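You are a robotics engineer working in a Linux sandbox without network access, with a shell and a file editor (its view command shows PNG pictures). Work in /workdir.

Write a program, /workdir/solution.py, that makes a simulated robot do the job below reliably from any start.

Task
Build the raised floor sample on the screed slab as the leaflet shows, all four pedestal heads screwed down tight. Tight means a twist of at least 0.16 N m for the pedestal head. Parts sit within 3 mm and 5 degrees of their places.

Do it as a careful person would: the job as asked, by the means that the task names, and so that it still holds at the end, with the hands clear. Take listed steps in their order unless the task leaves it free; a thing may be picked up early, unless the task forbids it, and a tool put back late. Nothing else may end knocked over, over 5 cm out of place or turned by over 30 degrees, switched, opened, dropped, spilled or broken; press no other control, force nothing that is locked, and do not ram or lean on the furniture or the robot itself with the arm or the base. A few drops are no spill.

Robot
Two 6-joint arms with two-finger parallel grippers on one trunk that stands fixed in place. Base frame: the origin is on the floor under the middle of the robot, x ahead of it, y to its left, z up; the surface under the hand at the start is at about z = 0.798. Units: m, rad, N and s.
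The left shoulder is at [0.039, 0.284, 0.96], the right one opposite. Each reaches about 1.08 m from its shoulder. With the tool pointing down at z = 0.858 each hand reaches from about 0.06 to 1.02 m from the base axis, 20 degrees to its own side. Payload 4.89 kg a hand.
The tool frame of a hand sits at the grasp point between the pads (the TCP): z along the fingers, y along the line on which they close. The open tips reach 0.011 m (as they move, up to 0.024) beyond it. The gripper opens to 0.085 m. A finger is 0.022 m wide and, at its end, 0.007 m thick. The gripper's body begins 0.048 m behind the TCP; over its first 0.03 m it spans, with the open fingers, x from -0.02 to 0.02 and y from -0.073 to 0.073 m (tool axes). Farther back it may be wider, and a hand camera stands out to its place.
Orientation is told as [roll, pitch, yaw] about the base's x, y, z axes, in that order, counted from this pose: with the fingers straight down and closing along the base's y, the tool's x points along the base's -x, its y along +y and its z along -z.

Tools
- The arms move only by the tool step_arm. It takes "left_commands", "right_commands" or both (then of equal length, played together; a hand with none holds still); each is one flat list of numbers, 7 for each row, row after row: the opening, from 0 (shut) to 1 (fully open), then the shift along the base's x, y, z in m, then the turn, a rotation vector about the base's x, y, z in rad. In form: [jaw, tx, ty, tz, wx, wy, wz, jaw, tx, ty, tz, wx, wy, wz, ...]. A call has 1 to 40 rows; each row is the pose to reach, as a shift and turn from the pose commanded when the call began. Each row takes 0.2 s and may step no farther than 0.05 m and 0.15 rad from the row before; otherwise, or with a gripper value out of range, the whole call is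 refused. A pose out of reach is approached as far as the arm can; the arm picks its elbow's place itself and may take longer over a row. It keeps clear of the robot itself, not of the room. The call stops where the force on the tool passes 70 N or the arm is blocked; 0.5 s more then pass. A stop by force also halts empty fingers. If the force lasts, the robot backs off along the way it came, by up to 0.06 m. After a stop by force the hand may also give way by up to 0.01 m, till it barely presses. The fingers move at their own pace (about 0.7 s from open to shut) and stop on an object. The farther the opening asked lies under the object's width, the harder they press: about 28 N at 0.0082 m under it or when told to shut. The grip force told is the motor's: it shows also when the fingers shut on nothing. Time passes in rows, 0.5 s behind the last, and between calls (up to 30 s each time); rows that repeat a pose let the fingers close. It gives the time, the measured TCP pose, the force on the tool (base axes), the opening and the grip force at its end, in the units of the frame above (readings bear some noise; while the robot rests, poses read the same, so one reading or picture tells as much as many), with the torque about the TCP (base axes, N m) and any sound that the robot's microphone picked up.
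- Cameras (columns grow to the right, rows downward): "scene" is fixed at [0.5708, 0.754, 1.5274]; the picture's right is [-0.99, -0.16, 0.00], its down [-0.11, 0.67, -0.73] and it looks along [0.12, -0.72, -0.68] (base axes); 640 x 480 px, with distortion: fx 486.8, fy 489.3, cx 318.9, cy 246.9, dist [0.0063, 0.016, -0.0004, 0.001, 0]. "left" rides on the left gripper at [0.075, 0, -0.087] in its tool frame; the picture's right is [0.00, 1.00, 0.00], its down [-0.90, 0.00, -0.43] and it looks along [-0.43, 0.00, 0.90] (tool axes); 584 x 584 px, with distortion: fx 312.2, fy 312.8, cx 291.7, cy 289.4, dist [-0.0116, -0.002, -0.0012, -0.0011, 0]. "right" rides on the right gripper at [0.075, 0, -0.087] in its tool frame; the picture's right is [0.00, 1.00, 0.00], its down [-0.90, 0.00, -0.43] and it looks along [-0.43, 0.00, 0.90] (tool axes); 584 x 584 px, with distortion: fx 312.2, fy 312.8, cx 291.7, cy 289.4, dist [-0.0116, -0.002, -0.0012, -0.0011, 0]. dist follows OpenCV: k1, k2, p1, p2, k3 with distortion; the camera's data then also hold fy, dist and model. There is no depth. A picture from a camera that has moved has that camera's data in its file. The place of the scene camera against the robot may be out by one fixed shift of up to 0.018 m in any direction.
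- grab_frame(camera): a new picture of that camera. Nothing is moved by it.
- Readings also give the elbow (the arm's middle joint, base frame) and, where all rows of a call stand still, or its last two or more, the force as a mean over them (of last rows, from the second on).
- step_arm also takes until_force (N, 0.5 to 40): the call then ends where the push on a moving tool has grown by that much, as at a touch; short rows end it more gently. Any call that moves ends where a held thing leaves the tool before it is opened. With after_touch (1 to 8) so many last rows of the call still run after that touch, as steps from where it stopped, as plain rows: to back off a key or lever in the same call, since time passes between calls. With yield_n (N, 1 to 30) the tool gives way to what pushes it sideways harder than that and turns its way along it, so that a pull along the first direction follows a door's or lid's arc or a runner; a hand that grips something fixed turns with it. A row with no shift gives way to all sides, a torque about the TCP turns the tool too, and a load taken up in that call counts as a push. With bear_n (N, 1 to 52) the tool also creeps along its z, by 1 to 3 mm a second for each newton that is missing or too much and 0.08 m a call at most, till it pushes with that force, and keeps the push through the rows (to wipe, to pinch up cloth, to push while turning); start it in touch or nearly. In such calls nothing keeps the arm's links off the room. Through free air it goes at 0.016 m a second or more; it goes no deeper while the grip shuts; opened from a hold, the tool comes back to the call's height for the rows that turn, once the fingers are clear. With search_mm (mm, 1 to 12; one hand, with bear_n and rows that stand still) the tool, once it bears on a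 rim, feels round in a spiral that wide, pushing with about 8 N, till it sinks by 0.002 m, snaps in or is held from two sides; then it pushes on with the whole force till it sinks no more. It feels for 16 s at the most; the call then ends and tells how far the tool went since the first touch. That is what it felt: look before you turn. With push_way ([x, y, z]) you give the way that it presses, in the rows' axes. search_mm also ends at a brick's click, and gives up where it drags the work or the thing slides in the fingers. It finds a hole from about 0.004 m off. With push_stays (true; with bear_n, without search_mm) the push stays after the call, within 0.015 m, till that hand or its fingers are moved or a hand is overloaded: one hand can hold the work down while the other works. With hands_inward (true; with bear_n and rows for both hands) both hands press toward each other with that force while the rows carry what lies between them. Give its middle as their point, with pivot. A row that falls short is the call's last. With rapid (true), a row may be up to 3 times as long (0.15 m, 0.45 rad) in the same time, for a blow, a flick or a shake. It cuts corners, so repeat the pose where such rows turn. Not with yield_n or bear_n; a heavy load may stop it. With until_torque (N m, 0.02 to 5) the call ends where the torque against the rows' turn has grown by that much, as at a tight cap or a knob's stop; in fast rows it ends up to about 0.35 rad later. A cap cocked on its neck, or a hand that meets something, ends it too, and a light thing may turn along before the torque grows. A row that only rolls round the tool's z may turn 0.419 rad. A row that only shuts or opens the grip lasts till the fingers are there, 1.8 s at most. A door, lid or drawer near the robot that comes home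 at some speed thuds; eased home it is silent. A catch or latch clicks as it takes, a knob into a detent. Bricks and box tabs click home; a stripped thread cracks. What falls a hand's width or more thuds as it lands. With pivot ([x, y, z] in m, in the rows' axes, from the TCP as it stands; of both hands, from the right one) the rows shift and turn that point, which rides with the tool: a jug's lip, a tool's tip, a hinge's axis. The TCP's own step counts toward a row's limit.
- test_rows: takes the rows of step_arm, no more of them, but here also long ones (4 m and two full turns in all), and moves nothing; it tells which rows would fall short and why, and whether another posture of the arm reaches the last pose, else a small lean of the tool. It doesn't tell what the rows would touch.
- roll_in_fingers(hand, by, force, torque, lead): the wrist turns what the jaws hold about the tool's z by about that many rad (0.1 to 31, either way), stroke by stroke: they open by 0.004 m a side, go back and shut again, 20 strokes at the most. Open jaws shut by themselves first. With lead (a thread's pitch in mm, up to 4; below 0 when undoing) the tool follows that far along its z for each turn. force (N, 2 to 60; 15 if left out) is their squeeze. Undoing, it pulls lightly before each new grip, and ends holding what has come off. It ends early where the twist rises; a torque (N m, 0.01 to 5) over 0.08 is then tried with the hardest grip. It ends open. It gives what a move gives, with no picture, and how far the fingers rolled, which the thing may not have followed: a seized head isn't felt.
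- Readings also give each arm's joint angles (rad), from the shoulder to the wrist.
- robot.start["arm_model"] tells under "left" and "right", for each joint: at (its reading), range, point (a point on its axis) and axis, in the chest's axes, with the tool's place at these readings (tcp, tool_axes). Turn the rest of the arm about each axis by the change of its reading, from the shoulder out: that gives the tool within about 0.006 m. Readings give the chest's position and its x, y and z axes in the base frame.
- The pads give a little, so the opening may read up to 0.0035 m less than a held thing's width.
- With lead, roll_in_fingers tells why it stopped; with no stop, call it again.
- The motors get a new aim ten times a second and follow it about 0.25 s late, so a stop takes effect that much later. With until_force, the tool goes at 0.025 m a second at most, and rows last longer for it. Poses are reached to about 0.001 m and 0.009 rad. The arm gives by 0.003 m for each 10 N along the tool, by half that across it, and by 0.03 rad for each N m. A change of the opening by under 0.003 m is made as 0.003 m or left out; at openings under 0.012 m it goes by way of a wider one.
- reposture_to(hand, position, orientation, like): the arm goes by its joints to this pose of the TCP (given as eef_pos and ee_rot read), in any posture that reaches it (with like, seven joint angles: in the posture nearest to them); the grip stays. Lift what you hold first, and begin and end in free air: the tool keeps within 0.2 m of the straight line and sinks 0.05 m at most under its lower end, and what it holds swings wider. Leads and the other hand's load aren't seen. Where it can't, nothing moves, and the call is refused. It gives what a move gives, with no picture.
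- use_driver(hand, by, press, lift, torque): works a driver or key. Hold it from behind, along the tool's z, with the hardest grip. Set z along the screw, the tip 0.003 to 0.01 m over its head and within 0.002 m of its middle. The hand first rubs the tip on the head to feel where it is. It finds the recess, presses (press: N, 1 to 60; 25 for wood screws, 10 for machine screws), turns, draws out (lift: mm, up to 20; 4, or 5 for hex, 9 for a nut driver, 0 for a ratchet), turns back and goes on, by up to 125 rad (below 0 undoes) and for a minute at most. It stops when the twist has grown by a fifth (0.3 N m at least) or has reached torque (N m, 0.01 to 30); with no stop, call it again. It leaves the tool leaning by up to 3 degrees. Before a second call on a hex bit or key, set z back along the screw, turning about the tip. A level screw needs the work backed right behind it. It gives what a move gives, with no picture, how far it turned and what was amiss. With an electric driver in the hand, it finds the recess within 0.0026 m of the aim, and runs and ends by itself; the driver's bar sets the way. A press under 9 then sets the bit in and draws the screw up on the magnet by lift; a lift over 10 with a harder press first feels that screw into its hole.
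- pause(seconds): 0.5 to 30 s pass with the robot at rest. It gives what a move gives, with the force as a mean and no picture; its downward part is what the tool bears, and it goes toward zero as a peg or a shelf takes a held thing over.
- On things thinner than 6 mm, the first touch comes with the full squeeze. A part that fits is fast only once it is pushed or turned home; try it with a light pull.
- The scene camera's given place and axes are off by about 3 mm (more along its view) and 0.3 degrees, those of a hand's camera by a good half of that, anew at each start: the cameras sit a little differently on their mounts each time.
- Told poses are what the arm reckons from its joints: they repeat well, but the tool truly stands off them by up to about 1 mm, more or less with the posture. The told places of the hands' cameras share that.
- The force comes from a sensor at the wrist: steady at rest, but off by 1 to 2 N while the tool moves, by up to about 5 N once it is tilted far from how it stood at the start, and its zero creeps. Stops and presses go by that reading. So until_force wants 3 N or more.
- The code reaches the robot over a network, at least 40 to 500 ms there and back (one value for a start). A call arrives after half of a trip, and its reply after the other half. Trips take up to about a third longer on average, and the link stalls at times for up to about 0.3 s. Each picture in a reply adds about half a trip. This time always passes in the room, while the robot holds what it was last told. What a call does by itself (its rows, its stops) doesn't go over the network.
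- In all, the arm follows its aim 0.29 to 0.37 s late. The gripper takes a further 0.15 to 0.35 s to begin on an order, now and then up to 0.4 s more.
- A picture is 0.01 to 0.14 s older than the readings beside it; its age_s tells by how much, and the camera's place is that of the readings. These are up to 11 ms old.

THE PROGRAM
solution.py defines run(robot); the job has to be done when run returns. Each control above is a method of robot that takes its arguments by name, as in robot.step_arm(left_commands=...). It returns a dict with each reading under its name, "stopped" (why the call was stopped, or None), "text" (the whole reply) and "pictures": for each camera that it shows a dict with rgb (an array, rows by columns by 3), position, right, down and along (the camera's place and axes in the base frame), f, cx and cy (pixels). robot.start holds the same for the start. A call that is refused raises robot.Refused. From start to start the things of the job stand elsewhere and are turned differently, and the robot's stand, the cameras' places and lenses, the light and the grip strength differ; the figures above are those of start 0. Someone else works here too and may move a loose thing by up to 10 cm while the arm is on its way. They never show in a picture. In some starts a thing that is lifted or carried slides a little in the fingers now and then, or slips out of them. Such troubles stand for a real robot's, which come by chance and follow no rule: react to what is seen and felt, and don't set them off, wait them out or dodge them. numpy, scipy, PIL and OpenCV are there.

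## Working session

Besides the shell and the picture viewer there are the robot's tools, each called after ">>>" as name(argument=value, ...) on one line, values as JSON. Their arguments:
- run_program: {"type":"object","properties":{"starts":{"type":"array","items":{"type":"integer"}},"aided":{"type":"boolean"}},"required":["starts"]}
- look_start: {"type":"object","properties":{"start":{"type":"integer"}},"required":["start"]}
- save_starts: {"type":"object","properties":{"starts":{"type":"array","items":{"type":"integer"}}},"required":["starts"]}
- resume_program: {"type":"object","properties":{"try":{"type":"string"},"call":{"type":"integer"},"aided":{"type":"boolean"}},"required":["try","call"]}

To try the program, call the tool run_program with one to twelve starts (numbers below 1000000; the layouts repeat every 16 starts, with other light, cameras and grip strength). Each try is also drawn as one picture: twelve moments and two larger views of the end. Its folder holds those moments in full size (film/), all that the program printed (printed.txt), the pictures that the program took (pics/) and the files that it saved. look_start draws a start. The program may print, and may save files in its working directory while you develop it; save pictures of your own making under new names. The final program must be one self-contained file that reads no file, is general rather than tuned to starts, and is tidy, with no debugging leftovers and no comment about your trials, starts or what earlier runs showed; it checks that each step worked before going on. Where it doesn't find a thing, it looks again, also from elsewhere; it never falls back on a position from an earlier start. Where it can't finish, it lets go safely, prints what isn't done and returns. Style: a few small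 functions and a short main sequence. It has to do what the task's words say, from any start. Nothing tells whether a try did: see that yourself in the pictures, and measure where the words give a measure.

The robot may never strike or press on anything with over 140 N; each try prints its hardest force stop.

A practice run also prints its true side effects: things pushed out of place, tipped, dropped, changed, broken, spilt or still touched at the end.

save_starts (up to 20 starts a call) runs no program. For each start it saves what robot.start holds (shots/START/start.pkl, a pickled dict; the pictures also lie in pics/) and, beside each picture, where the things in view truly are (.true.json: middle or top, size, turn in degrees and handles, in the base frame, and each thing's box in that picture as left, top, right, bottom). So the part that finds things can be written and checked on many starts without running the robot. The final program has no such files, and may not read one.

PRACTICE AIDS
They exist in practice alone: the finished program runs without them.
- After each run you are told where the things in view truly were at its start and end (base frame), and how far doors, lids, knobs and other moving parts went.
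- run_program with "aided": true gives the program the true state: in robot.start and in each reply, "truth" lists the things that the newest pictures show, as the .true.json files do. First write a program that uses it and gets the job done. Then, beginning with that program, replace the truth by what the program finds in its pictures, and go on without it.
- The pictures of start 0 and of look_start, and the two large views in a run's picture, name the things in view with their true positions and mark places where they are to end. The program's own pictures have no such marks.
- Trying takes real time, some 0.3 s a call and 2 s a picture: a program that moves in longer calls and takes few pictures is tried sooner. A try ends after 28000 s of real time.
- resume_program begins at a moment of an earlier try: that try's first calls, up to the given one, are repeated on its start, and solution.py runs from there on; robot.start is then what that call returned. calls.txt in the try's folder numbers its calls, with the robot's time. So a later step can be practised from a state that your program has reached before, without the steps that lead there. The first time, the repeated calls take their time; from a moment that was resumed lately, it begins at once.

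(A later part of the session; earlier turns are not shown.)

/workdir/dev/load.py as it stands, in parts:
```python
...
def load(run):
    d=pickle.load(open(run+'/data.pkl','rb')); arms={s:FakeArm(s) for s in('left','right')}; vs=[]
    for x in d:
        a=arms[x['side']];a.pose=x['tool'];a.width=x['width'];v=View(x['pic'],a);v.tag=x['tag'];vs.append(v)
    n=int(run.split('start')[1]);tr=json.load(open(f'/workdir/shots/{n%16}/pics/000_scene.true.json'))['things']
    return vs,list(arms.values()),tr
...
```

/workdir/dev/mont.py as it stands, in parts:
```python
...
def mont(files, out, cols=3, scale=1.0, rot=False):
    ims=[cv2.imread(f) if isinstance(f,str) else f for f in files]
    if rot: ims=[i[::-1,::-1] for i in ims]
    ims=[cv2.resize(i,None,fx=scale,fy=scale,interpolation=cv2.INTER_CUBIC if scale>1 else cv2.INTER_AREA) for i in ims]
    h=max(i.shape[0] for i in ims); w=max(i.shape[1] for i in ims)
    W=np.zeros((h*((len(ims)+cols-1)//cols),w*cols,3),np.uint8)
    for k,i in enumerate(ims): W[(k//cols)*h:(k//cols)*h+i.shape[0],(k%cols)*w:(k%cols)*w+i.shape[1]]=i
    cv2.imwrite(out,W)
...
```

```bash
cd /workdir && cat src/20_vision.py src/25_find.py
```

```text
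# ---------------------------------------------------------------- measuring in pictures

def sample(image, uv):
    uv = np.asarray(uv, np.float32)
    flat = uv.reshape(-1, uv.shape[-2], 2)
    out = cv2.remap(image, flat, None, cv2.INTER_LINEAR, borderMode=cv2.BORDER_REPLICATE)
    return out.reshape(uv.shape[:-1] + image.shape[2:])


def blur(image, sigma):
    return cv2.GaussianBlur(image, (0, 0), sigma)


class View:
    """A picture of a hand camera, freed of its distortion."""

    def __init__(self, picture, arm):
        self.arm, self.tool = arm, arm.pose
        self.hand = Thing("hand", arm.pose, gripper(round(1000 * arm.width)))
        K = np.array([[picture["f"], 0, picture["cx"]], [0, picture["fy"], picture["cy"]], [0, 0, 1]])
        self.focal, self.centre = np.diag(K)[:2], K[:2, 2]
        self.size = np.array(picture["rgb"].shape[1::-1])
        grid = cv2.initUndistortRectifyMap(K, np.array(picture["dist"], float), None, K,
                                           tuple(map(int, self.size)), cv2.CV_32FC1)
        self.image = blur(cv2.remap(picture["rgb"].astype(np.float32), *grid, cv2.INTER_CUBIC,
                                    borderMode=cv2.BORDER_REPLICATE), 0.8)
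        self.told = shift(picture["position"])
        self.told[:3, :3] = Rotation.from_matrix(
            np.column_stack([picture["right"], picture["down"], picture["along"]])).as_matrix()
        gx, gy = (cv2.Sobel(self.image, -1, *d, scale=1 / 8) for d in ((1, 0), (0, 1)))
        xx, yy, xy = ((a * b).sum(2) for a, b in ((gx, gx), (gy, gy), (gx, gy)))
        floor = max(3.0, 2.2 * np.sqrt(np.median(xx + yy)))
        # the direction of the edge at each pixel, as the doubled angle, with a strength up to 1
        self.grain = np.dstack([xx - yy, 2 * xy]) / (xx + yy + floor ** 2)[..., None]
        self.soft_grain, self.floor = blur(self.grain, 1.2), floor

    @cached_property
    def plan(self):
        return Plan(self)

    @property
    def pose(self):
        return self.told @ self.arm.mount

    @property
    def eye(self):
        return self.pose[:3, 3]

    def project(self, points):
        c = place(inv(self.pose), points)
        return c[..., :2] / np.maximum(c[..., 2:], 1e-3) * self.focal + self.centre

    def inside(self, uv):
        return ((uv > 4) & (uv < self.size - 5)).all(-1)

    def sees(self, points, others=()):
        shows = self.inside(self.project(points))
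        for thing in (self.hand, *others):
            if shows.any():
                shows[shows] = ~thing.hides(points[shows], self.eye)
        return shows

    def at_height(self, point, z):
        """Where the line of sight through a point meets a level."""
        return self.eye + (point - self.eye) * (z - self.eye[2]) / (point[2] - self.eye[2])

    def trace(self, points, tangents):
        """The pixels of edge points, and the edges' normals in the picture."""
        uv = self.project(points)
        t = self.project(points + 1e-4 * tangents) - uv
        return uv, t[:, ::-1] * [-1, 1] / (norm(t, axis=1, keepdims=True) + 1e-12)

    def outline(self, thing, others=()):
        """The edges of a thing that show here, in the thing's own frame."""
        if not self.inside(self.project(place(thing.pose, thing.shape.points[::5]))).any():
            return np.zeros((0, 3)), np.zeros((0, 3))
        points, tangents = thing.shape.outline(place(inv(thing.pose), self.eye))
        sight = (self.eye - thing.middle) / norm(self.eye - thing.middle)
        near = [o for o in others if o is not thing
                and norm(np.cross(o.middle - thing.middle, sight)) < o.shape.radius + thing.shape.radius]
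        shows = self.sees(place(thing.pose, points), near)
        return points[shows], tangents[shows]

    def match(self, pose, outline, reach):
        """For each edge point: its place, its pull on the picture, and the way to the edge seen."""
        points = place(pose, outline[0])
        uv, normal = self.trace(points, outline[1] @ pose[:3, :3].T)
        steps = np.arange(-reach - 1, reach + 1.1, 0.5)
        line, side = uv[:, None] + steps[:, None] * normal[:, None], normal[:, None, ::-1] * [-1, 1]
        colour = sum(sample(self.image, line + k * side) for k in (-1, 0, 1)) / 3
        slope = norm(colour[:, 2:] - colour[:, :-2], axis=2)
        before, here, after = slope[:, :-2], slope[:, 1:-1], slope[:, 2:]
        steps = steps[2:-2]
        merit = np.sqrt(here) * (here >= before) * (here >= after) * np.exp(-(steps / reach) ** 2)
        i, k = np.arange(len(uv)), merit.argmax(1)
        before, here, after = before[i, k], here[i, k], after[i, k]
        miss = steps[k] + 0.25 * (before - after) / np.minimum(before - 2 * here + after, -1e-6)
        weight = (merit[i, k] > 0) * here ** 2 / (here ** 2 + 4 * self.floor ** 2)
        pull = np.column_stack([((self.project(points + 1e-4 * e) - uv) * normal).sum(1) for e in (X, Y, Z)]) / 1e-4
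        miss = np.clip(miss, -reach, reach)
        return points, pull, miss, weight / (1 + (miss / (0.2 * reach + 0.15)) ** 2)

    def agreement(self, pose, outline, grain):
        """For each edge point, how well the picture shows an edge of that direction there."""
        uv, normal = self.trace(place(pose, outline[0]), outline[1] @ pose[:3, :3].T)
        return (sample(grain, uv) * doubled(normal)).sum(1)


def doubled(normal):
    x, y = normal.T
    return np.c_[x * x - y * y, 2 * x * y]


def support(thing, views, others=()):
    """How well the pictures bear a thing out (up to 1), and on how many edge points."""
    marks = [v.agreement(thing.pose, o, v.grain) for v in views for o in [v.outline(thing, others)] if len(o[0])]
    marks = np.concatenate(marks + [[]])
    return (marks.mean() if len(marks) else 0.0), len(marks)


def fit(thing, views, others=(), reaches=(6, 4, 3, 2, 2), trust=(0.01, 0.01, 0.01, 0.3, 0.3, 0.3), axes=np.eye(3)):
    """Moves a thing till its edges lie on those in the pictures, and gives its support.

    trust says how far it may be off, in shifts along and turns about the axes."""
    frame = np.kron(np.eye(2), axes)
    stiffness, moved = frame @ np.diag(np.array(trust, float) ** -2) @ frame.T, np.zeros(6)
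    for round_, reach in enumerate(reaches):
        if round_ % 3 == 0:
            outlines = [(v, o) for v in views for o in [v.outline(thing, others)] if len(o[0])]
        if not outlines:
            return 0.0
        points, pull, miss, weight = (np.concatenate(c) for c in
                                      zip(*(v.match(thing.pose, o, reach) for v, o in outlines)))
        J = np.c_[pull, np.cross(points - thing.middle, pull)]
        step = np.linalg.solve(J.T * weight @ J + stiffness, J.T * weight @ miss - stiffness @ moved)
        moved += step
        thing.pose = shift(thing.middle + step[:3]) @ turn(step[3:]) @ shift(-thing.middle) @ thing.pose
    return support(thing, views, others)[0]


def calibrate(slab, views, arms):
    """Finds how the cameras truly sit on the hands, from many views of the slab."""
    stiffness = np.diag(np.array([1, 1, 1, 1e-6, 1e-6, 1] + ([0.0004] * 3 + [0.0008] * 3) * len(arms)) ** -2)
    moved = np.zeros(len(stiffness))
    for reach in (8, 6, 5, 4, 3, 3, 2, 2, 2):
        H, g = stiffness.copy(), -stiffness @ moved
        for view in views:
            outline = view.outline(slab)
            if len(outline[0]):
                points, pull, miss, weight = view.match(slab.pose, outline, reach)
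                J, k, R = np.zeros((len(miss), len(moved))), 6 + 6 * arms.index(view.arm), view.pose[:3, :3]
                J[:, :6] = np.c_[pull, np.cross(points - slab.middle, pull)]
                J[:, k:k + 6] = -np.c_[pull @ R, np.cross(points - view.eye, pull) @ R]
                H, g = H + J.T * weight @ J, g + J.T * weight @ miss
        step = np.linalg.solve(H, g)
        moved += step
        slab.pose = shift(slab.middle + step[:3]) @ turn(step[3:6]) @ shift(-slab.middle) @ slab.pose
        for arm, s in zip(arms, step[6:].reshape(-1, 6)):
            arm.mount = arm.mount @ shift(s[:3]) @ turn(s[3:])


# ---------------------------------------------------------------- finding things

class Plan:
    """A picture redrawn as a map of the table, with the spots that hint at parts."""

    CELL, LEVEL = 0.0015, TABLE_Z + 0.025

    def __init__(self, view):
        self.view = view
        centre = view.at_height(place(view.pose, [0, -0.2, 1]), self.LEVEL)
        steps = np.arange(-0.36, 0.36, self.CELL)
        self.points = centre + steps[:, None, None] * X + steps[:, None] * Y
        coarse = self.points[2::4, 2::4]
        clear = view.sees(coarse.reshape(-1, 3)).reshape(coarse.shape[:2])
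        clear &= norm(coarse - view.eye, axis=2) < 1.7 * (view.eye[2] - self.LEVEL)
        self.clear = cv2.resize(cv2.erode(clear.astype(np.uint8), np.ones((3, 3))), (len(steps),) * 2,
                                interpolation=cv2.INTER_NEAREST) > 0
        self.colour = np.log(np.maximum(sample(view.image, view.project(self.points)), 0) + 10)
        self.light = self.colour.mean(2)

    def smooth(self, image, sigma):
        return blur(image, sigma / self.CELL)

    def peaks(self, merit, least, apart, most):
        size = int(apart / self.CELL) * 2 + 1
        merit = (merit * self.clear).astype(np.float32)
        top = (merit >= cv2.dilate(merit, np.ones((size, size)))) & (merit > least)
        return self.points[top][np.argsort(-merit[top])[:most]]

    def dark_spots(self, sigma, least, most):
        image = self.smooth(self.light, sigma)
        xx, yy, xy = (cv2.Sobel(image, -1, *d, scale=0.25) for d in ((2, 0), (0, 2), (1, 1)))
        return self.peaks(lesser_root(xx, yy, xy) * (sigma / self.CELL) ** 2, least, 2 * sigma, most)

    def red_spots(self):
        r, g, b = self.colour.transpose(2, 0, 1)
        return self.peaks(self.smooth(r - 2 * g + b, 0.008), 0.35, 0.02, 10)

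    def grey_spots(self):
        """Grey places with edges in all directions."""
        r, g, b = self.colour.transpose(2, 0, 1)
        grey = np.exp(-(np.maximum(r - b - np.percentile((r - b)[self.clear], 2), 0) / 0.3) ** 2).astype(np.float32)
        gx, gy = (cv2.Sobel(self.light, -1, *d, scale=1 / 8) for d in ((1, 0), (0, 1)))
        weight = self.clear / (gx * gx + gy * gy + 0.03 ** 2)
        corner = lesser_root(*(self.smooth(m * weight, 0.012) for m in (gx * gx, gy * gy, gx * gy)))
        return self.peaks(np.sqrt(np.maximum(corner, 0)) * self.smooth(grey, 0.007), 0.08, 0.015, 20)


def lesser_root(xx, yy, xy):
    return (xx + yy) / 2 - np.hypot((xx - yy) / 2, xy)


def pairs(plan, spots, apart, height, tolerance):
    """Level poses whose x axis runs through two spots, which lie that far apart and that high on the part."""
    for a, b in combinations(spots, 2):
        scale = apart / norm(a - b)
        if abs(scale - 1) < tolerance:
            eye = plan.view.eye
            yield shift(eye + ((a + b) / 2 - eye) * scale - height * Z) @ turn(heading(b - a) * Z)


def slab_guesses(plan):
    for T in pairs(plan, plan.dark_spots(0.02, 0.12, 8), 0.15, 0.028, 0.12):
        T = shift(plan.view.at_height(T[:3, 3], TABLE_Z + MAT_THICKNESS) - T[:3, 3]) @ T
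        for side in (-1, 1):
            pose = T @ shift(0, side * 0.063, 0) @ turn(np.pi / 2 * Z)
            yield pose if pose[0, 0] > 0 else pose @ turn(np.pi * Z)


def board_guesses(plan):
    return pairs(plan, plan.dark_spots(0.003, 0.05, 50), 0.15, 0.015, 0.08)


def batten_guesses(plan):
    for T in pairs(plan, plan.dark_spots(0.003, 0.05, 50), 0.126, 0.024, 0.1):
        yield T
        yield from (shift(plan.view.at_height(place(T, 0.024 * Z), Plan.LEVEL + 0.008) - place(T, 0.024 * Z))
                    @ T @ shift(x, 0, 0) for x in (-0.021, 0.021))


def round_guess(view, kind, spot, slopes):
    """The pose of a round part near a spot that best matches the edges in a picture."""
    shape, best = SHAPES[kind], (-1, None)
    centre = place(shift(spot), np.zeros(3))
    pixel = norm(centre - view.eye) / view.focal[0]
    slide = np.array(list(product(np.arange(-0.014, 0.0141, 0.002) / pixel, repeat=2)))
    for slope in slopes:
        for way in np.linspace(0, 2 * np.pi, 24 if slope else 1, endpoint=False):
            T = shift(centre) @ turn(way * Z) @ turn(slope * Y) @ shift(0, 0, -HUB[kind])
            points, tangents = shape.outline(place(inv(T), view.eye))
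            uv, normal = view.trace(place(T, points), tangents @ T[:3, :3].T)
            marks = (sample(view.soft_grain, uv + slide[:, None]) * doubled(normal)).sum(2).mean(1)
            if marks.max() > best[0]:
                u, v = (view.project(centre) + slide[marks.argmax()] - view.centre) / view.focal
                best = marks.max(), shift(view.at_height(place(view.pose, [u, v, 1]), centre[2]) - centre) @ T
    return best[1]


HUB = {"head": 0.0195, "pad": 0.006}        # height of the middle of the rim


def guesses(kind, plan, others):
    if kind in HUB:
        spots, slopes = ((plan.red_spots(), (0, 0.4, np.pi / 2)) if kind == "pad"
                         else (plan.grey_spots(), (0, 1.1, np.pi / 2, 2.15)))
        level = TABLE_Z + (0.012 if kind == "pad" else 0.027)
        spots = [plan.view.at_height(s, level) for s in spots]
        return [round_guess(plan.view, kind, s, slopes) for s in spots
                if not any(o.hides(s[None], plan.view.eye, 0.002)[0] for o in others)]
    return {"slab": slab_guesses, "board": board_guesses, "batten": batten_guesses}[kind](plan)


def overlap(a, b):
    if norm(a.middle - b.middle) > a.shape.radius + b.shape.radius:
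        return False
    core = a.shape.middle + (a.shape.points - a.shape.middle) * 0.6
    return (b.distance(place(a.pose, core)) < -0.002).mean() > 0.08


def find(kind, views, others, least=0.4):
    """The things of a kind that the pictures show besides the others, the clearest first."""
    found = []
    for view in views:
        known = others + [thing for _, thing in found]
        ranked = []
        for pose in guesses(kind, view.plan, known):
            thing = Thing(kind, pose)
            outline = view.outline(thing)
            if len(outline[0]) > 40:
                ranked.append((view.agreement(pose, outline, view.soft_grain).mean(), thing))
        for mark, thing in sorted(ranked, key=lambda r: -r[0])[:10]:
            if mark < 0.12 or any(overlap(thing, o) for o in others) \
                    or any(norm(thing.middle - t.middle) < 0.006 for _, t in found):
                continue
            if fit(thing, [view], others, (5, 3, 2), trust=(0.005, 0.005, 0.001, 0.1, 0.1, 0.1)) < least:
                continue
            merit = fit(thing, views, others)
            if merit > least and all(m < merit for m, t in found if overlap(thing, t)):
                found = [(m, t) for m, t in found if not overlap(thing, t)] + [(merit, thing)]
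    for m, t in found: t.merit = m
    return [thing for _, thing in sorted(found, key=lambda r: -r[0])]
```

```bash
cd /workdir && cat src/30_arm.py dev/load.py dev/t2.py dev/e1.py dev/mont.py
```

```text
# ---------------------------------------------------------------- the arms

class Arm:
    """One arm: its readings, its reach and its moves."""

    def __init__(self, robot, side):
        self.robot, self.side = robot, side
        model = robot.start["arm_model"][side]
        point, axis = np.array(model["point"]), np.array(model["axis"])
        self.base = point[0] + robot.start["chest position"]
        self.offset = (point[6] - point[0]) @ axis[1]
        self.span = sum(norm(np.cross(point[b] - point[a], axis[1])) for a, b in ((1, 3), (3, 4)))
        self.link = abs((point[6] - point[5]) @ axis[5])
        self.hand = abs((model["tcp"] - point[5]) @ axis[6])
        self.mount = np.eye(4)              # the camera's true pose in its told one
        self.read(robot.start)
        self.jaw = self.width

    def read(self, reply):
        get = lambda name: reply[f"{self.side}_{name}"]
        R = np.eye(4)
        R[:3, :3] = Rotation.from_euler("xyz", get("ee_rot")).as_matrix()
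        self.pose = shift(get("eef_pos")) @ R @ DOWN
        self.force, self.width = np.array(get("contact_force")), get("gripper_width")
        return reply

    def posture(self, T):
        """A tool pose as shoulder pan, wrist reach and height, and wrist pitch, tilt and roll."""
        w = T[:3, 3] - self.hand * T[:3, 2] - self.base
        pan = heading(w) - np.arcsin(np.clip(self.offset / norm(w[:2]), -1, 1))
        R = (turn(-pan * Z) @ T @ DOWN)[:3, :3]
        pitch, tilt, roll = np.arctan2(R[0, 2], R[2, 2]), -np.arcsin(R[1, 2]), np.arctan2(R[1, 0], R[1, 1])
        out = w[0] * np.cos(pan) + w[1] * np.sin(pan) - self.link * np.cos(pitch)
        return np.array([pan, out, w[2] + self.link * np.sin(pitch), pitch, tilt, roll])

    def wrist(self, posture):
        pan, out, up, pitch = posture[:4]
        return shift(self.base) @ turn(pan * Z) @ shift(out, self.offset, up) @ turn(pitch * Y)

    def tool(self, posture):
        tilt, roll = posture[4:]
        return (self.wrist(posture) @ shift(self.link * X) @ turn(tilt * X) @ turn(roll * Z)
                @ shift(-self.hand * Z) @ DOWN)

    def spare(self, T):
        """How much reach is left at this pose; below zero it can't be taken."""
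        _, out, up, pitch, tilt, roll = self.posture(T)
        if abs(roll) > 2.9 or abs(tilt) > 1.15 or abs(pitch) > 1.15 or out < 0.2:
            return -1.0
        return self.span - 0.003 - np.hypot(out, up)

    def line(self, start, goal, step=0.03):
        """The rows of a straight move."""
        d, w = goal[:3, 3] - start[:3, 3], rotvec(goal @ inv(start))
        n = int(max(norm(d) / step, norm(w) / 0.12)) + 1
        return [shift(start[:3, 3] + d * k) @ turn(w * k) @ shift(-start[:3, 3]) @ start
                for k in np.arange(1, n + 1) / n]

    def arc(self, start, goal):
        """The rows of a move that stays within the arm's reach and the wrist's range."""
        a, b = self.posture(start), self.posture(goal)
        n = 1
        while True:
            rows = [start] + [self.tool(a + (b - a) * k) for k in np.arange(1, n + 1) / n]
            if all(norm(q[:3, 3] - p[:3, 3]) < 0.046 and norm(rotvec(q @ inv(p))) < 0.14
                   for p, q in zip(rows, rows[1:])):
                return rows[1:]
            n += 1 + n // 8

    def play(self, rows, **options):
        """Goes through these tool poses; tells whether the move was stopped."""
        origin = self.pose
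        while rows:
            turns = [rotvec(T @ inv(origin)) for T in rows[:40]]
            n = next((k for k, w in enumerate(turns) if norm(w) > 2.9), len(turns))
            flat = [float(v) for T, w in zip(rows[:n], turns)
                    for v in (np.clip(self.jaw / OPEN, 0, 1), *(T[:3, 3] - origin[:3, 3]), *w)]
            if self.read(self.robot.step_arm(**{f"{self.side}_commands": flat}, **options))["stopped"]:
                return True
            origin, rows = rows[n - 1], rows[n:]
        return False

    def move(self, goal, step=0.03, **options):
        return self.play(self.line(self.pose, goal, step) + [goal], **options)

    def grip(self, opening):
        self.jaw = opening
        self.play([self.pose] * 2)

    def raised(self, T, height):
        """This pose lifted to a height, and drawn in as far as the reach demands."""
        posture = self.posture(shift(max(height - T[2, 3], 0) * Z) @ T)
        posture[1] = min(posture[1], np.sqrt((self.span - 0.01) ** 2 - posture[2] ** 2))
        return self.tool(posture)

    def travel(self, goal, height=None):
        """Goes up, across and down to a pose."""
        height = height or TRAVEL_Z
        stops = [self.pose, self.raised(self.pose, height), self.raised(goal, height), goal]
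        return self.play([T for a, b in zip(stops, stops[1:]) for T in self.arc(a, b)] + [goal])

    def viewpoint(self, target, distance, yaw=0.0, lean=0.0):
        """A pose from which the camera looks down on a point, leaning as the reach demands."""
        away = heading(target - self.base)
        for pitch in np.arange(lean, 1.0, 0.05):
            T = (shift(target) @ turn(away * Z) @ turn(-pitch * Y) @ turn(yaw * Z) @ DOWN
                 @ shift(0.14 * distance, 0, -distance) @ shift(-CAMERA))
            if self.spare(T) > 0.01:
                break
        return T


import sys,glob,pickle,json,time,re
sys.path.insert(0,'/workdir/dev')
from mont import mont
for f in sorted(glob.glob('/workdir/src/*.py')): exec(compile(open(f).read(),f,'exec'))
class FakeArm:
    def __init__(s,side): s.side=side; s.mount=np.eye(4)
def load(run):
    d=pickle.load(open(run+'/data.pkl','rb')); arms={s:FakeArm(s) for s in('left','right')}; vs=[]
    for x in d:
        a=arms[x['side']];a.pose=x['tool'];a.width=x['width'];v=View(x['pic'],a);v.tag=x['tag'];vs.append(v)
    n=int(run.split('start')[1]);tr=json.load(open(f'/workdir/shots/{n%16}/pics/000_scene.true.json'))['things']
    return vs,list(arms.values()),tr
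def draw(v,things,scale=1,col=(0,255,0)):
    im=cv2.resize(np.clip(v.image,0,255).astype(np.uint8)[...,::-1],None,fx=scale,fy=scale,interpolation=cv2.INTER_CUBIC)
    for t in things:
        P=t.shape.points if t.kind=='hand' else v.outline(t,things)[0]
        if len(P):
            for p in v.project(place(t.pose,P)):
                if abs(p).max()<2000: cv2.circle(im,(int((p[0]+.5)*scale),int((p[1]+.5)*scale)),1,col if t.kind!='hand' else (255,255,0),-1)
    return im
RUNS=sorted(glob.glob('/workdir/runs/00[67]_*'),key=lambda r:int(r.split('start')[1])%16)
exec(open('dev/load.py').read())
cv2.setNumThreads(1)
NAME={'slab':'slab','head':'head','pad':'pad','batten':'batten','board':'floorboard'}
for k in map(int,sys.argv[1:]):
    run=RUNS[k];vs,arms,tr=load(run);sv=[v for v in vs if v.tag=='survey'];t0=time.time()
    f=find('slab',sv,[]);slab=f[0];line=f'{run[-7:]} slab {[round(t.merit,2) for t in f]}'
    calibrate(slab,vs,arms);things=[slab]
    for kind in('batten','board','pad','head'):
        t1=time.time();f=find(kind,sv,things,0.3);T=[t for t in tr if NAME[kind] in t['name']];line+=f'\n   {kind} {time.time()-t1:.0f}s'
        used=set()
        for t in f:
            d=[norm(t.middle-x['centre']) for x in T];j=int(np.argmin(d))
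            if d[j]<.02: used.add(j);line+=f" {t.merit:.2f}/{d[j]*1000:.1f}/{np.degrees(angle(t.axis,Z))-T[j]['tilt']:.0f}"
            else: line+=f' FALSE({t.merit:.2f} {t.middle.round(2)})'
        line+=''.join(f" MISS{x['centre']}" for j,x in enumerate(T) if j not in used);things+=f[:len(T)]
    print(line,flush=True)
import pickle
def run(robot):
    L, R = Arm(robot, 'left'), Arm(robot, 'right')
    data = []
    def snap(a, tag):
        r = robot.grab_frame(camera=a.side)
        data.append(dict(tag=tag, side=a.side, pic=r['pictures'][a.side], tool=a.pose, width=a.width, truth=r.get('truth')))
    slab = np.array(([t for t in robot.start['truth'] if 'slab' in t['name']] + [dict(centre=[.7,.05,.83])])[0]['centre'])
    park = lambda a: shift(0.42, np.sign(a.base[1]) * 0.5, 1.1) @ DOWN
    R.travel(park(R))
    for a in (L, R):
        s = np.sign(a.base[1])
        for x, y in ((0.48, 0.42), (0.68, 0.42), (0.9, 0.42), (0.9, 0.14), (0.68, 0.14), (0.48, 0.14)):
            t = np.array([x, s * y, 0.81])
            T = a.viewpoint(t, 0.34, -heading(t - a.base)); a.travel(T); snap(a, 'survey')
        for yaw, lean in ((0, 0.6), (0, 0), (1.6, 0), (2.7, 0.0), (-1.6, 0.1)):
            T = a.viewpoint(slab, 0.25, yaw, lean); st = a.travel(T); snap(a, 'cal')
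        a.travel(park(a))
    pickle.dump(data, open('data.pkl', 'wb'))
import sys, cv2, numpy as np
def mont(files, out, cols=3, scale=1.0, rot=False):
    ims=[cv2.imread(f) if isinstance(f,str) else f for f in files]
    if rot: ims=[i[::-1,::-1] for i in ims]
    ims=[cv2.resize(i,None,fx=scale,fy=scale,interpolation=cv2.INTER_CUBIC if scale>1 else cv2.INTER_AREA) for i in ims]
    h=max(i.shape[0] for i in ims); w=max(i.shape[1] for i in ims)
    W=np.zeros((h*((len(ims)+cols-1)//cols),w*cols,3),np.uint8)
    for k,i in enumerate(ims): W[(k//cols)*h:(k//cols)*h+i.shape[0],(k%cols)*w:(k%cols)*w+i.shape[1]]=i
    cv2.imwrite(out,W)
if __name__=='__main__':
    mont(sys.argv[5:],sys.argv[1],int(sys.argv[2]),float(sys.argv[3]),int(sys.argv[4]))
```

```bash
cd /workdir && cat dev/lib0.py; ls my runs/007_start17 runs/007_start17/pics | head -120; python -c "
import json
for k in (0,1):
    for t in json.load(open(f'shots/{k}/pics/000_scene.true.json'))['things']: print(t)
"
```

```text
import numpy as np, cv2, pickle, time, os
from scipy.spatial.transform import Rotation as Rot

DOWN = np.diag([-1.0, 1.0, -1.0])

def rpy(r, p, y):
    return Rot.from_euler('xyz', [r, p, y]).as_matrix() @ DOWN

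class Arm:
    def __init__(s, robot, side):
        s.robot, s.side = robot, side
        s.take(robot.start)
        s.jaw = min(1.0, s.width / 0.085)
        s.cp, s.cR = s.p.copy(), s.R.copy()
    def take(s, r):
        s.last = r
        s.p = np.array(r[s.side + '_eef_pos']); s.R = rpy(*r[s.side + '_ee_rot'])
        s.f = np.array(r[s.side + '_contact_force']); s.m = np.array(r[s.side + '_moment'])
        s.width = r[s.side + '_gripper_width']; s.q = r[s.side + '_joint angles']
    def rows(s, poses, step=0.04, turn=0.13):
        out = []; p0, R0 = s.cp, s.cR
        for p, R, jaw in poses:
            w = Rot.from_matrix(R @ R0.T).as_rotvec()
            n = max(1, int(np.ceil(max(np.linalg.norm(p - p0) / step, np.linalg.norm(w) / turn))))
            for i in range(1, n + 1):
                out.append((p0 + (p - p0) * i / n, Rot.from_rotvec(w * i / n).as_matrix() @ R0, jaw))
            p0, R0 = p, R
        return out
    def go(s, p=None, R=None, jaw=None, step=0.04, turn=0.13, hold=0, **kw):
        p = s.cp if p is None else np.array(p, float); R = s.cR if R is None else R
        s.jaw = s.jaw if jaw is None else jaw
        rows = s.rows([(p, R, s.jaw)] * (1 + hold), step, turn)
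        return s.play(rows, **kw)
    def play(s, rows, **kw):
        while rows:
            k = 40
            while np.linalg.norm(Rot.from_matrix(rows[:k][-1][1] @ s.cR.T).as_rotvec()) > 3 or any(np.linalg.norm(Rot.from_matrix(r[1] @ s.cR.T).as_rotvec()) > 3 for r in rows[:k]): k -= 1
            part, rows = rows[:k], rows[k:]
            flat = []
            for p, R, jaw in part:
                flat += [float(jaw), *map(float, p - s.cp), *map(float, Rot.from_matrix(R @ s.cR.T).as_rotvec())]
            r = s.robot.step_arm(**{s.side + '_commands': flat}, **kw)
            s.take(r)
            if r['stopped'] or kw:
                s.cp, s.cR = s.p.copy(), s.R.copy()
                if r['stopped']: break
            else:
                s.cp, s.cR = part[-1][0], part[-1][1]
        return r
    def pic(s):
        return s.robot.grab_frame(camera=s.side)['pictures'][s.side]

def keep(name, pic):
    cv2.imwrite(name + '.png', pic['rgb'][..., ::-1])
    pickle.dump(pic, open(name + '.pkl', 'wb'))

CAM_P = np.array([0.075, 0, -0.087]); CAM_TILT = np.arctan2(0.431, 0.9023)
def view(arm, target, dist, yaw, pitch, name, ahead=0.25):
    """camera looks at target; pitch = tool pitch"""
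    R = rpy(0, pitch, yaw)
    a = CAM_TILT - ahead
    d = R @ np.array([-np.sin(a), 0, np.cos(a)])
    p = np.array(target) - d * dist - R @ CAM_P
    arm.go(p, R, hold=1)
    keep(name, arm.pic())

def say(a, tag, r=None):
    r = r or a.last
    extra = [l for l in r['text'].split('\n') if not l.startswith(('left_', 'right_', 'chest', 'clock', 'truth')) and 'joints allow' not in l]
    print(tag, 't', r['clock'], a.p, np.round(r[a.side + '_ee_rot'], 3), 'F', a.f, 'M', a.m, 'w', a.width, r[a.side + '_finger_force'], str(r["stopped"])[:40], [e[:200] for e in extra if not e.startswith("stopped in")])
def truth(arm, name, near):
    r = arm.robot.grab_frame(camera=arm.side)
    ts = [t for t in r['truth'] if name in t['name']]
    if ts:
        t = min(ts, key=lambda t: np.linalg.norm(np.array(t['centre']) - near))
        print('   TRUTH', t['name'], t['centre'], t['yaw'], t['tilt'], t['foot_top_z']); return t
def sync(a, r):
    a.take(r); a.cp, a.cR = a.p.copy(), a.R.copy(); a.jaw = min(1, a.width / 0.085)
my:
a.png
b.png
o1
o2
scenes0.png
scenes1.png

runs/007_start17:
calls.txt
data.pkl
film
film.png
pics
printed.txt
solution.py

runs/007_start17/pics:
000_left.json
000_left.png
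000_right.json
000_right.png
000_scene.json
000_scene.png
004_left.json
004_left.png
006_left.json
006_left.png
009_left.json
009_left.png
011_left.json
011_left.png
014_left.json
014_left.png
016_left.json
016_left.png
019_left.json
019_left.png
021_left.json
021_left.png
024_left.json
024_left.png
026_left.json
026_left.png
030_left.json
030_left.png
034_right.json
034_right.png
036_right.json
036_right.png
039_right.json
039_right.png
041_right.json
041_right.png
044_right.json
044_right.png
046_right.json
046_right.png
049_right.json
049_right.png
051_right.json
051_right.png
054_right.json
054_right.png
056_right.json
056_right.png
060_right.json
060_right.png
{'name': 'rubber pad', 'centre': [0.812, -0.313, 0.813], 'size': [0.038, 0.038, 0.012], 'yaw': 10.0, 'tilt': 0, 'foot_top_z': [0.807, 0.819], 'box': [286, 152, 301, 164]}
{'name': 'rubber pad', 'centre': [0.741, -0.29, 0.813], 'size': [0.038, 0.038, 0.012], 'yaw': -57.0, 'tilt': 0, 'foot_top_z': [0.807, 0.819], 'box': [312, 159, 326, 171]}
{'name': 'rubber pad', 'centre': [0.966, -0.219, 0.813], 'size': [0.038, 0.038, 0.012], 'yaw': -73.0, 'tilt': 0, 'foot_top_z': [0.807, 0.819], 'box': [218, 167, 235, 180]}
{'name': 'rubber pad', 'centre': [0.924, -0.118, 0.813], 'size': [0.038, 0.038, 0.012], 'yaw': 140.0, 'tilt': 0, 'foot_top_z': [0.807, 0.819], 'box': [222, 193, 240, 207]}
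{'name': 'pegged batten', 'centre': [0.698, -0.109, 0.826], 'size': [0.026, 0.206, 0.039], 'yaw': 86.0, 'tilt': 0, 'foot_top_z': [0.807, 0.846], 'box': [280, 193, 371, 223]}
{'name': 'pegged batten', 'centre': [0.752, -0.162, 0.826], 'size': [0.026, 0.206, 0.039], 'yaw': -90.0, 'tilt': 0, 'foot_top_z': [0.807, 0.846], 'box': [263, 180, 350, 204]}
{'name': 'drilled floorboard', 'centre': [0.588, 0.306, 0.812], 'size': [0.21, 0.039, 0.015], 'yaw': 102.0, 'tilt': 9, 'foot_top_z': [0.798, 0.826], 'box': [338, 320, 376, 439]}
{'name': 'drilled floorboard', 'centre': [0.749, 0.296, 0.814], 'size': [0.21, 0.039, 0.015], 'yaw': -109.0, 'tilt': 0, 'foot_top_z': [0.807, 0.822], 'box': [214, 307, 302, 414]}
{'name': 'drilled floorboard', 'centre': [0.931, 0.069, 0.814], 'size': [0.21, 0.039, 0.015], 'yaw': -85.0, 'tilt': 0, 'foot_top_z': [0.807, 0.822], 'box': [178, 217, 222, 294]}
{'name': 'drilled floorboard', 'centre': [0.844, 0.302, 0.814], 'size': [0.21, 0.039, 0.015], 'yaw': -90.0, 'tilt': 0, 'foot_top_z': [0.807, 0.822], 'box': [173, 301, 235, 412]}
{'name': 'drilled floorboard', 'centre': [0.913, 0.302, 0.814], 'size': [0.21, 0.039, 0.015], 'yaw': -91.0, 'tilt': 0, 'foot_top_z': [0.807, 0.822], 'box': [130, 297, 200, 406]}
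{'name': 'pedestal head', 'centre': [0.618, -0.259, 0.829], 'size': [0.044, 0.044, 0.054], 'yaw': 41.0, 'tilt': 90, 'foot_top_z': [0.807, 0.851], 'box': [354, 163, 375, 181]}
{'name': 'pedestal head', 'centre': [0.752, -0.222, 0.829], 'size': [0.044, 0.044, 0.054], 'yaw': 168.0, 'tilt': 90, 'foot_top_z': [0.807, 0.851], 'box': [300, 166, 323, 185]}
{'name': 'pedestal head', 'centre': [0.824, -0.235, 0.829], 'size': [0.044, 0.044, 0.054], 'yaw': 28.0, 'tilt': 90, 'foot_top_z': [0.807, 0.851], 'box': [271, 161, 294, 180]}
{'name': 'pedestal head', 'centre': [0.901, -0.307, 0.829], 'size': [0.044, 0.044, 0.054], 'yaw': -20.0, 'tilt': 90, 'foot_top_z': [0.807, 0.851], 'box': [248, 142, 269, 160]}
{'name': 'screed slab', 'centre': [0.752, 0.05, 0.832], 'size': [0.224, 0.212, 0.05], 'yaw': -90.0, 'tilt': 0, 'foot_top_z': [0.807, 0.857], 'box': [222, 212, 346, 304]}
{'name': 'rubber pad', 'centre': [0.59, -0.258, 0.809], 'size': [0.038, 0.038, 0.012], 'yaw': 111.0, 'tilt': 18, 'foot_top_z': [0.796, 0.823], 'box': [406, 220, 413, 230]}
{'name': 'rubber pad', 'centre': [0.765, -0.337, 0.811], 'size': [0.038, 0.038, 0.012], 'yaw': 147.0, 'tilt': 22, 'foot_top_z': [0.795, 0.826], 'box': [352, 198, 365, 204]}
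{'name': 'rubber pad', 'centre': [0.591, -0.163, 0.81], 'size': [0.038, 0.038, 0.012], 'yaw': 32.0, 'tilt': 19, 'foot_top_z': [0.796, 0.824], 'box': [398, 236, 406, 248]}
{'name': 'rubber pad', 'centre': [0.843, -0.285, 0.813], 'size': [0.038, 0.038, 0.012], 'yaw': -45.0, 'tilt': 0, 'foot_top_z': [0.807, 0.819], 'box': [325, 200, 336, 209]}
{'name': 'pegged batten', 'centre': [0.752, -0.106, 0.826], 'size': [0.026, 0.206, 0.039], 'yaw': -90.0, 'tilt': 0, 'foot_top_z': [0.807, 0.846], 'box': [306, 226, 376, 252]}
{'name': 'pegged batten', 'centre': [0.752, -0.162, 0.826], 'size': [0.026, 0.206, 0.039], 'yaw': -90.0, 'tilt': 0, 'foot_top_z': [0.807, 0.846], 'box': [312, 216, 381, 241]}
{'name': 'drilled floorboard', 'centre': [0.637, 0.302, 0.814], 'size': [0.21, 0.039, 0.015], 'yaw': -90.0, 'tilt': 0, 'foot_top_z': [0.807, 0.822], 'box': [312, 312, 355, 379]}
{'name': 'drilled floorboard', 'centre': [0.706, 0.302, 0.814], 'size': [0.21, 0.039, 0.015], 'yaw': -90.0, 'tilt': 0, 'foot_top_z': [0.807, 0.822], 'box': [285, 306, 329, 372]}
{'name': 'drilled floorboard', 'centre': [0.775, 0.302, 0.814], 'size': [0.21, 0.039, 0.015], 'yaw': -90.0, 'tilt': 0, 'foot_top_z': [0.807, 0.822], 'box': [257, 300, 303, 364]}
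{'name': 'drilled floorboard', 'centre': [0.844, 0.302, 0.814], 'size': [0.21, 0.039, 0.015], 'yaw': -90.0, 'tilt': 0, 'foot_top_z': [0.807, 0.822], 'box': [231, 295, 278, 358]}
{'name': 'drilled floorboard', 'centre': [0.936, 0.369, 0.814], 'size': [0.21, 0.039, 0.015], 'yaw': 101.0, 'tilt': 0, 'foot_top_z': [0.807, 0.822], 'box': [190, 303, 228, 368]}
{'name': 'pedestal head', 'centre': [0.704, -0.235, 0.829], 'size': [0.044, 0.044, 0.054], 'yaw': 25.0, 'tilt': 90, 'foot_top_z': [0.807, 0.851], 'box': [359, 209, 377, 224]}
{'name': 'pedestal head', 'centre': [0.94, -0.194, 0.829], 'size': [0.044, 0.044, 0.054], 'yaw': 129.0, 'tilt': 90, 'foot_top_z': [0.807, 0.851], 'box': [285, 204, 299, 219]}
{'name': 'pedestal head', 'centre': [0.962, -0.269, 0.829], 'size': [0.044, 0.044, 0.054], 'yaw': -40.0, 'tilt': 90, 'foot_top_z': [0.807, 0.851], 'box': [285, 189, 298, 203]}
{'name': 'pedestal head', 'centre': [0.958, 0.051, 0.829], 'size': [0.044, 0.044, 0.054], 'yaw': -102.0, 'tilt': 90, 'foot_top_z': [0.807, 0.851], 'box': [248, 244, 263, 260]}
{'name': 'screed slab', 'centre': [0.752, 0.05, 0.832], 'size': [0.224, 0.212, 0.05], 'yaw': -90.0, 'tilt': 0, 'foot_top_z': [0.807, 0.857], 'box': [272, 239, 371, 308]}
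```

View /workdir/start0/pics/000_scene.png

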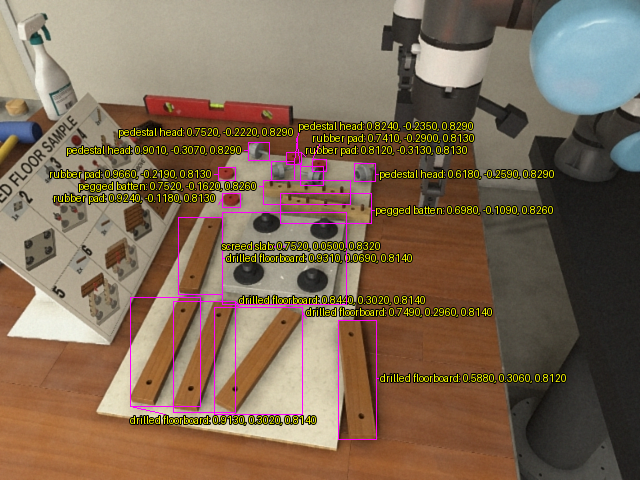

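```bash
cd /workdir && python dev/mont.py my/a.png 3 0.8 0 runs/007_start17/pics/0{34,36,39,41,44,46}_right.png; cat > dev/plot_layouts.py <<'EOF'
import json,cv2,numpy as np
ims=[]
for k in range(16):
    im=np.full((420,440,3),255,np.uint8)
    P=lambda x,y:(int(220-y*380),int(420-(x-0.25)*380*1.0-60))
    for t in json.load(open(f'shots/{k}/pics/000_scene.true.json'))['things']:
        x,y,z=t['centre'];n=t['name']
        if 'head' in n: cv2.circle(im,P(x,y),9,(90,90,90),-1 if t['tilt']<10 else 2);cv2.putText(im,str(t['tilt']),P(x,y),0,.35,(255,0,0))
        elif 'pad' in n: cv2.circle(im,P(x,y),7,(0,0,255),-1);cv2.putText(im,str(t['tilt']) if t['tilt'] else '',P(x,y),0,.35,(255,0,0))
        else:
            a=np.radians(t['yaw']);s=t['size'];c=np.array([[1,1],[1,-1],[-1,-1],[-1,1]])*np.array(s[:2])/2@np.array([[np.cos(a),np.sin(a)],[-np.sin(a),np.cos(a)]])+[x,y]
            cv2.polylines(im,[np.array([P(*p) for p in c])],True,(0,120,200) if 'drilled' in n else (0,160,0) if 'batten' in n else (0,0,0),1)
            if t['tilt']: cv2.putText(im,str(t['tilt']),P(x,y),0,.35,(255,0,0))
    for s in(1,-1): cv2.circle(im,P(.06,.42*s),int(.917*380),(200,200,200),1)
    cv2.putText(im,str(k),(5,20),0,.7,(0,0,0));cv2.rectangle(im,(0,0),(439,419),(0,0,0));ims.append(im[:330])
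from mont import mont
mont(ims,'my/b.png',4)
EOF
PYTHONPATH=dev python dev/plot_layouts.py
```

```text
Traceback (most recent call last):
  File "/workdir/dev/plot_layouts.py", line 1, in <module>
    import json,cv2,numpy as np
ModuleNotFoundError: No module named 'cv2'
```

View /workdir/my/a.png

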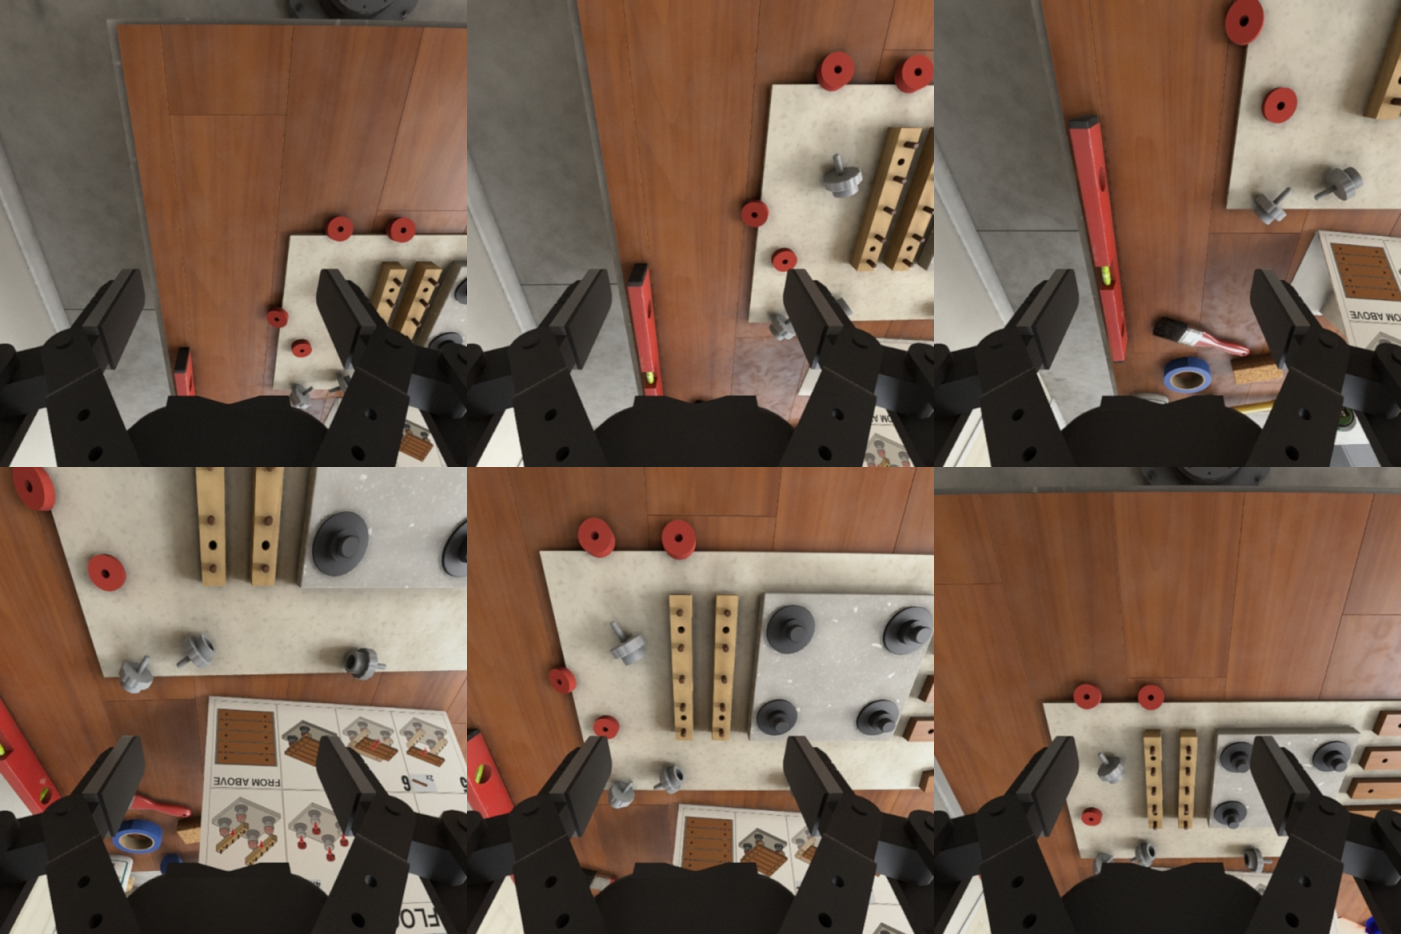

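View /workdir/my/b.png

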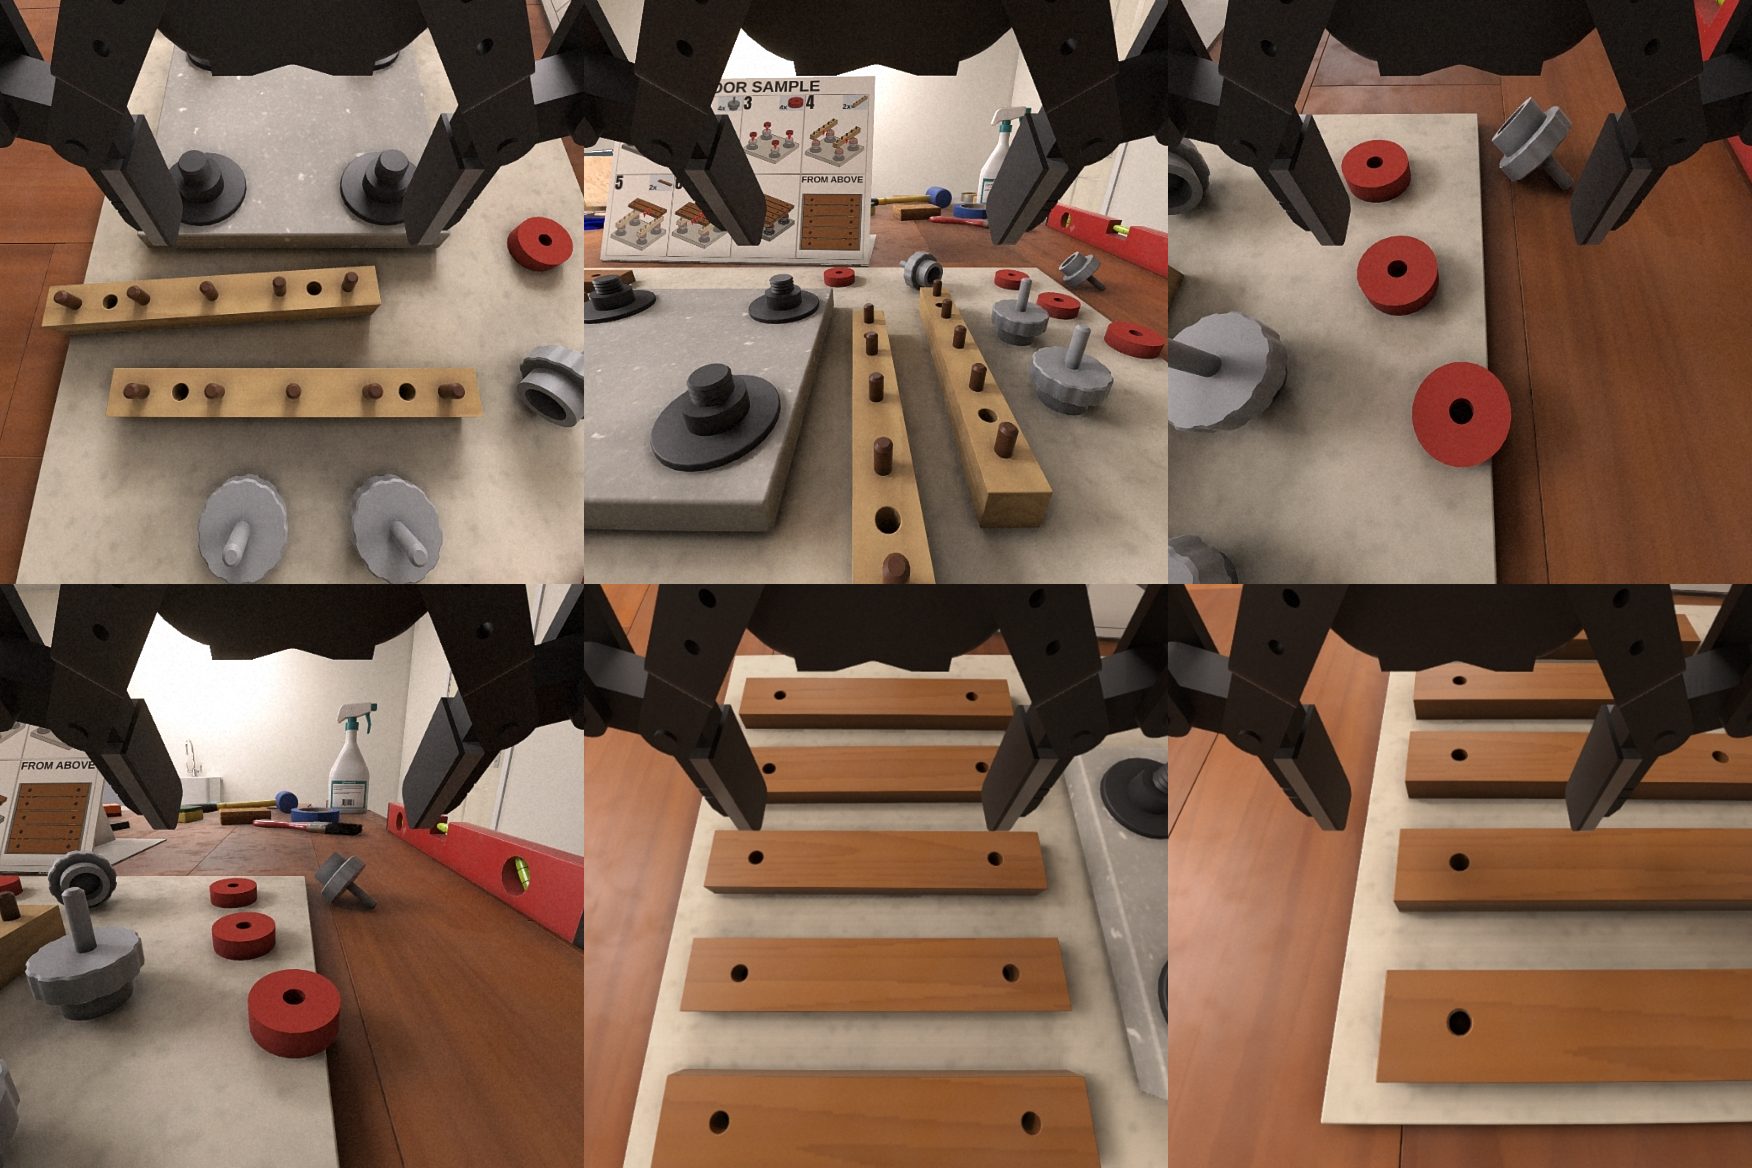

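```bash
cd /workdir && python dev/plot_layouts.py; python - <<'EOF'
import pickle
s=pickle.load(open('/workdir/shots/0/start.pkl','rb'))
print(s.keys()); print(s['arm_model']['right']); print(s['text'][:1500])
EOF
```

```text
dict_keys(['stopped', 'text', 'clock', 'left_eef_pos', 'left_ee_rot', 'left_contact_force', 'left_moment', 'left_gripper_width', 'left_finger_force', 'left_joint angles', 'left_elbow', 'right_eef_pos', 'right_ee_rot', 'right_contact_force', 'right_moment', 'right_gripper_width', 'right_finger_force', 'right_joint angles', 'right_elbow', 'chest position', 'chest axes', 'pictures', 'arm_model'])
{'at': [0.12968, 0.07313, 0.0, 1.70117, 1.77483, 1.5708, 0.12985], 'range': [[-2.96706, 2.96706], [-1.65806, 1.95477], [0.0, 0.0], [0.03491, 2.86234], [-1.15192, 4.76475], [-2.96706, 2.96706], [-3.05433, 3.05433]], 'point': [[0.06, -0.42, 0.0], [0.0421, -0.2832, 0.0], [0.0421, -0.2832, 0.0], [0.0899, -0.409, 0.4239], [0.4706, -0.3594, 0.3446], [0.4541, -0.2334, 0.3446], [0.5533, -0.2205, 0.2447]], 'axis': [[0.0, 0.0, 1.0], [-0.1294, 0.9916, 0.0], [0.0, 0.0, 0.0], [-0.1294, 0.9916, 0.0], [0.1294, -0.9916, 0.0], [-0.9916, -0.1294, -0.0004], [0.0004, 0.0, -1.0]], 'slides': [False, False, False, False, False, False, False], 'tcp': [0.5534, -0.2205, 0.1026], 'tool_axes': [[-1.0, 0.0002, -0.0004], [0.0002, 1.0, 0.0], [0.0004, 0.0, -1.0]]}
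clock: 0.0
left_eef_pos: [0.5176, 0.2146, 1.1372]
left_ee_rot: [0.0, 0.0, 0.0]
left_contact_force: [0.0, 0.0, 0.0]
left_moment: [0.0, 0.0, 0.0]
left_gripper_width: 0.0852
left_finger_force: 0.0
left_joint angles: [0.152, -0.019, 0.0, 1.606, 1.587, 1.571, 0.15]
left_elbow: [0.0511, 0.414, 1.3849]
right_eef_pos: [0.5533, -0.2206, 1.0625]
right_ee_rot: [0.0, 0.0, 0.0]
right_contact_force: [0.0, 0.0, 0.0]
right_moment: [0.0, 0.0, 0.0]
right_gripper_width: 0.0852
right_finger_force: 0.1
right_joint angles: [0.129, 0.073, 0.0, 1.702, 1.775, 1.571, 0.129]
right_elbow: [0.0901, -0.4091, 1.3839]
chest position: [0.0, -0.0001, 0.9599]
chest axes: [[1.0, -0.0002, 0.0], [0.0002, 1.0, 0.0], [0.0, 0.0, 1.0]]
```

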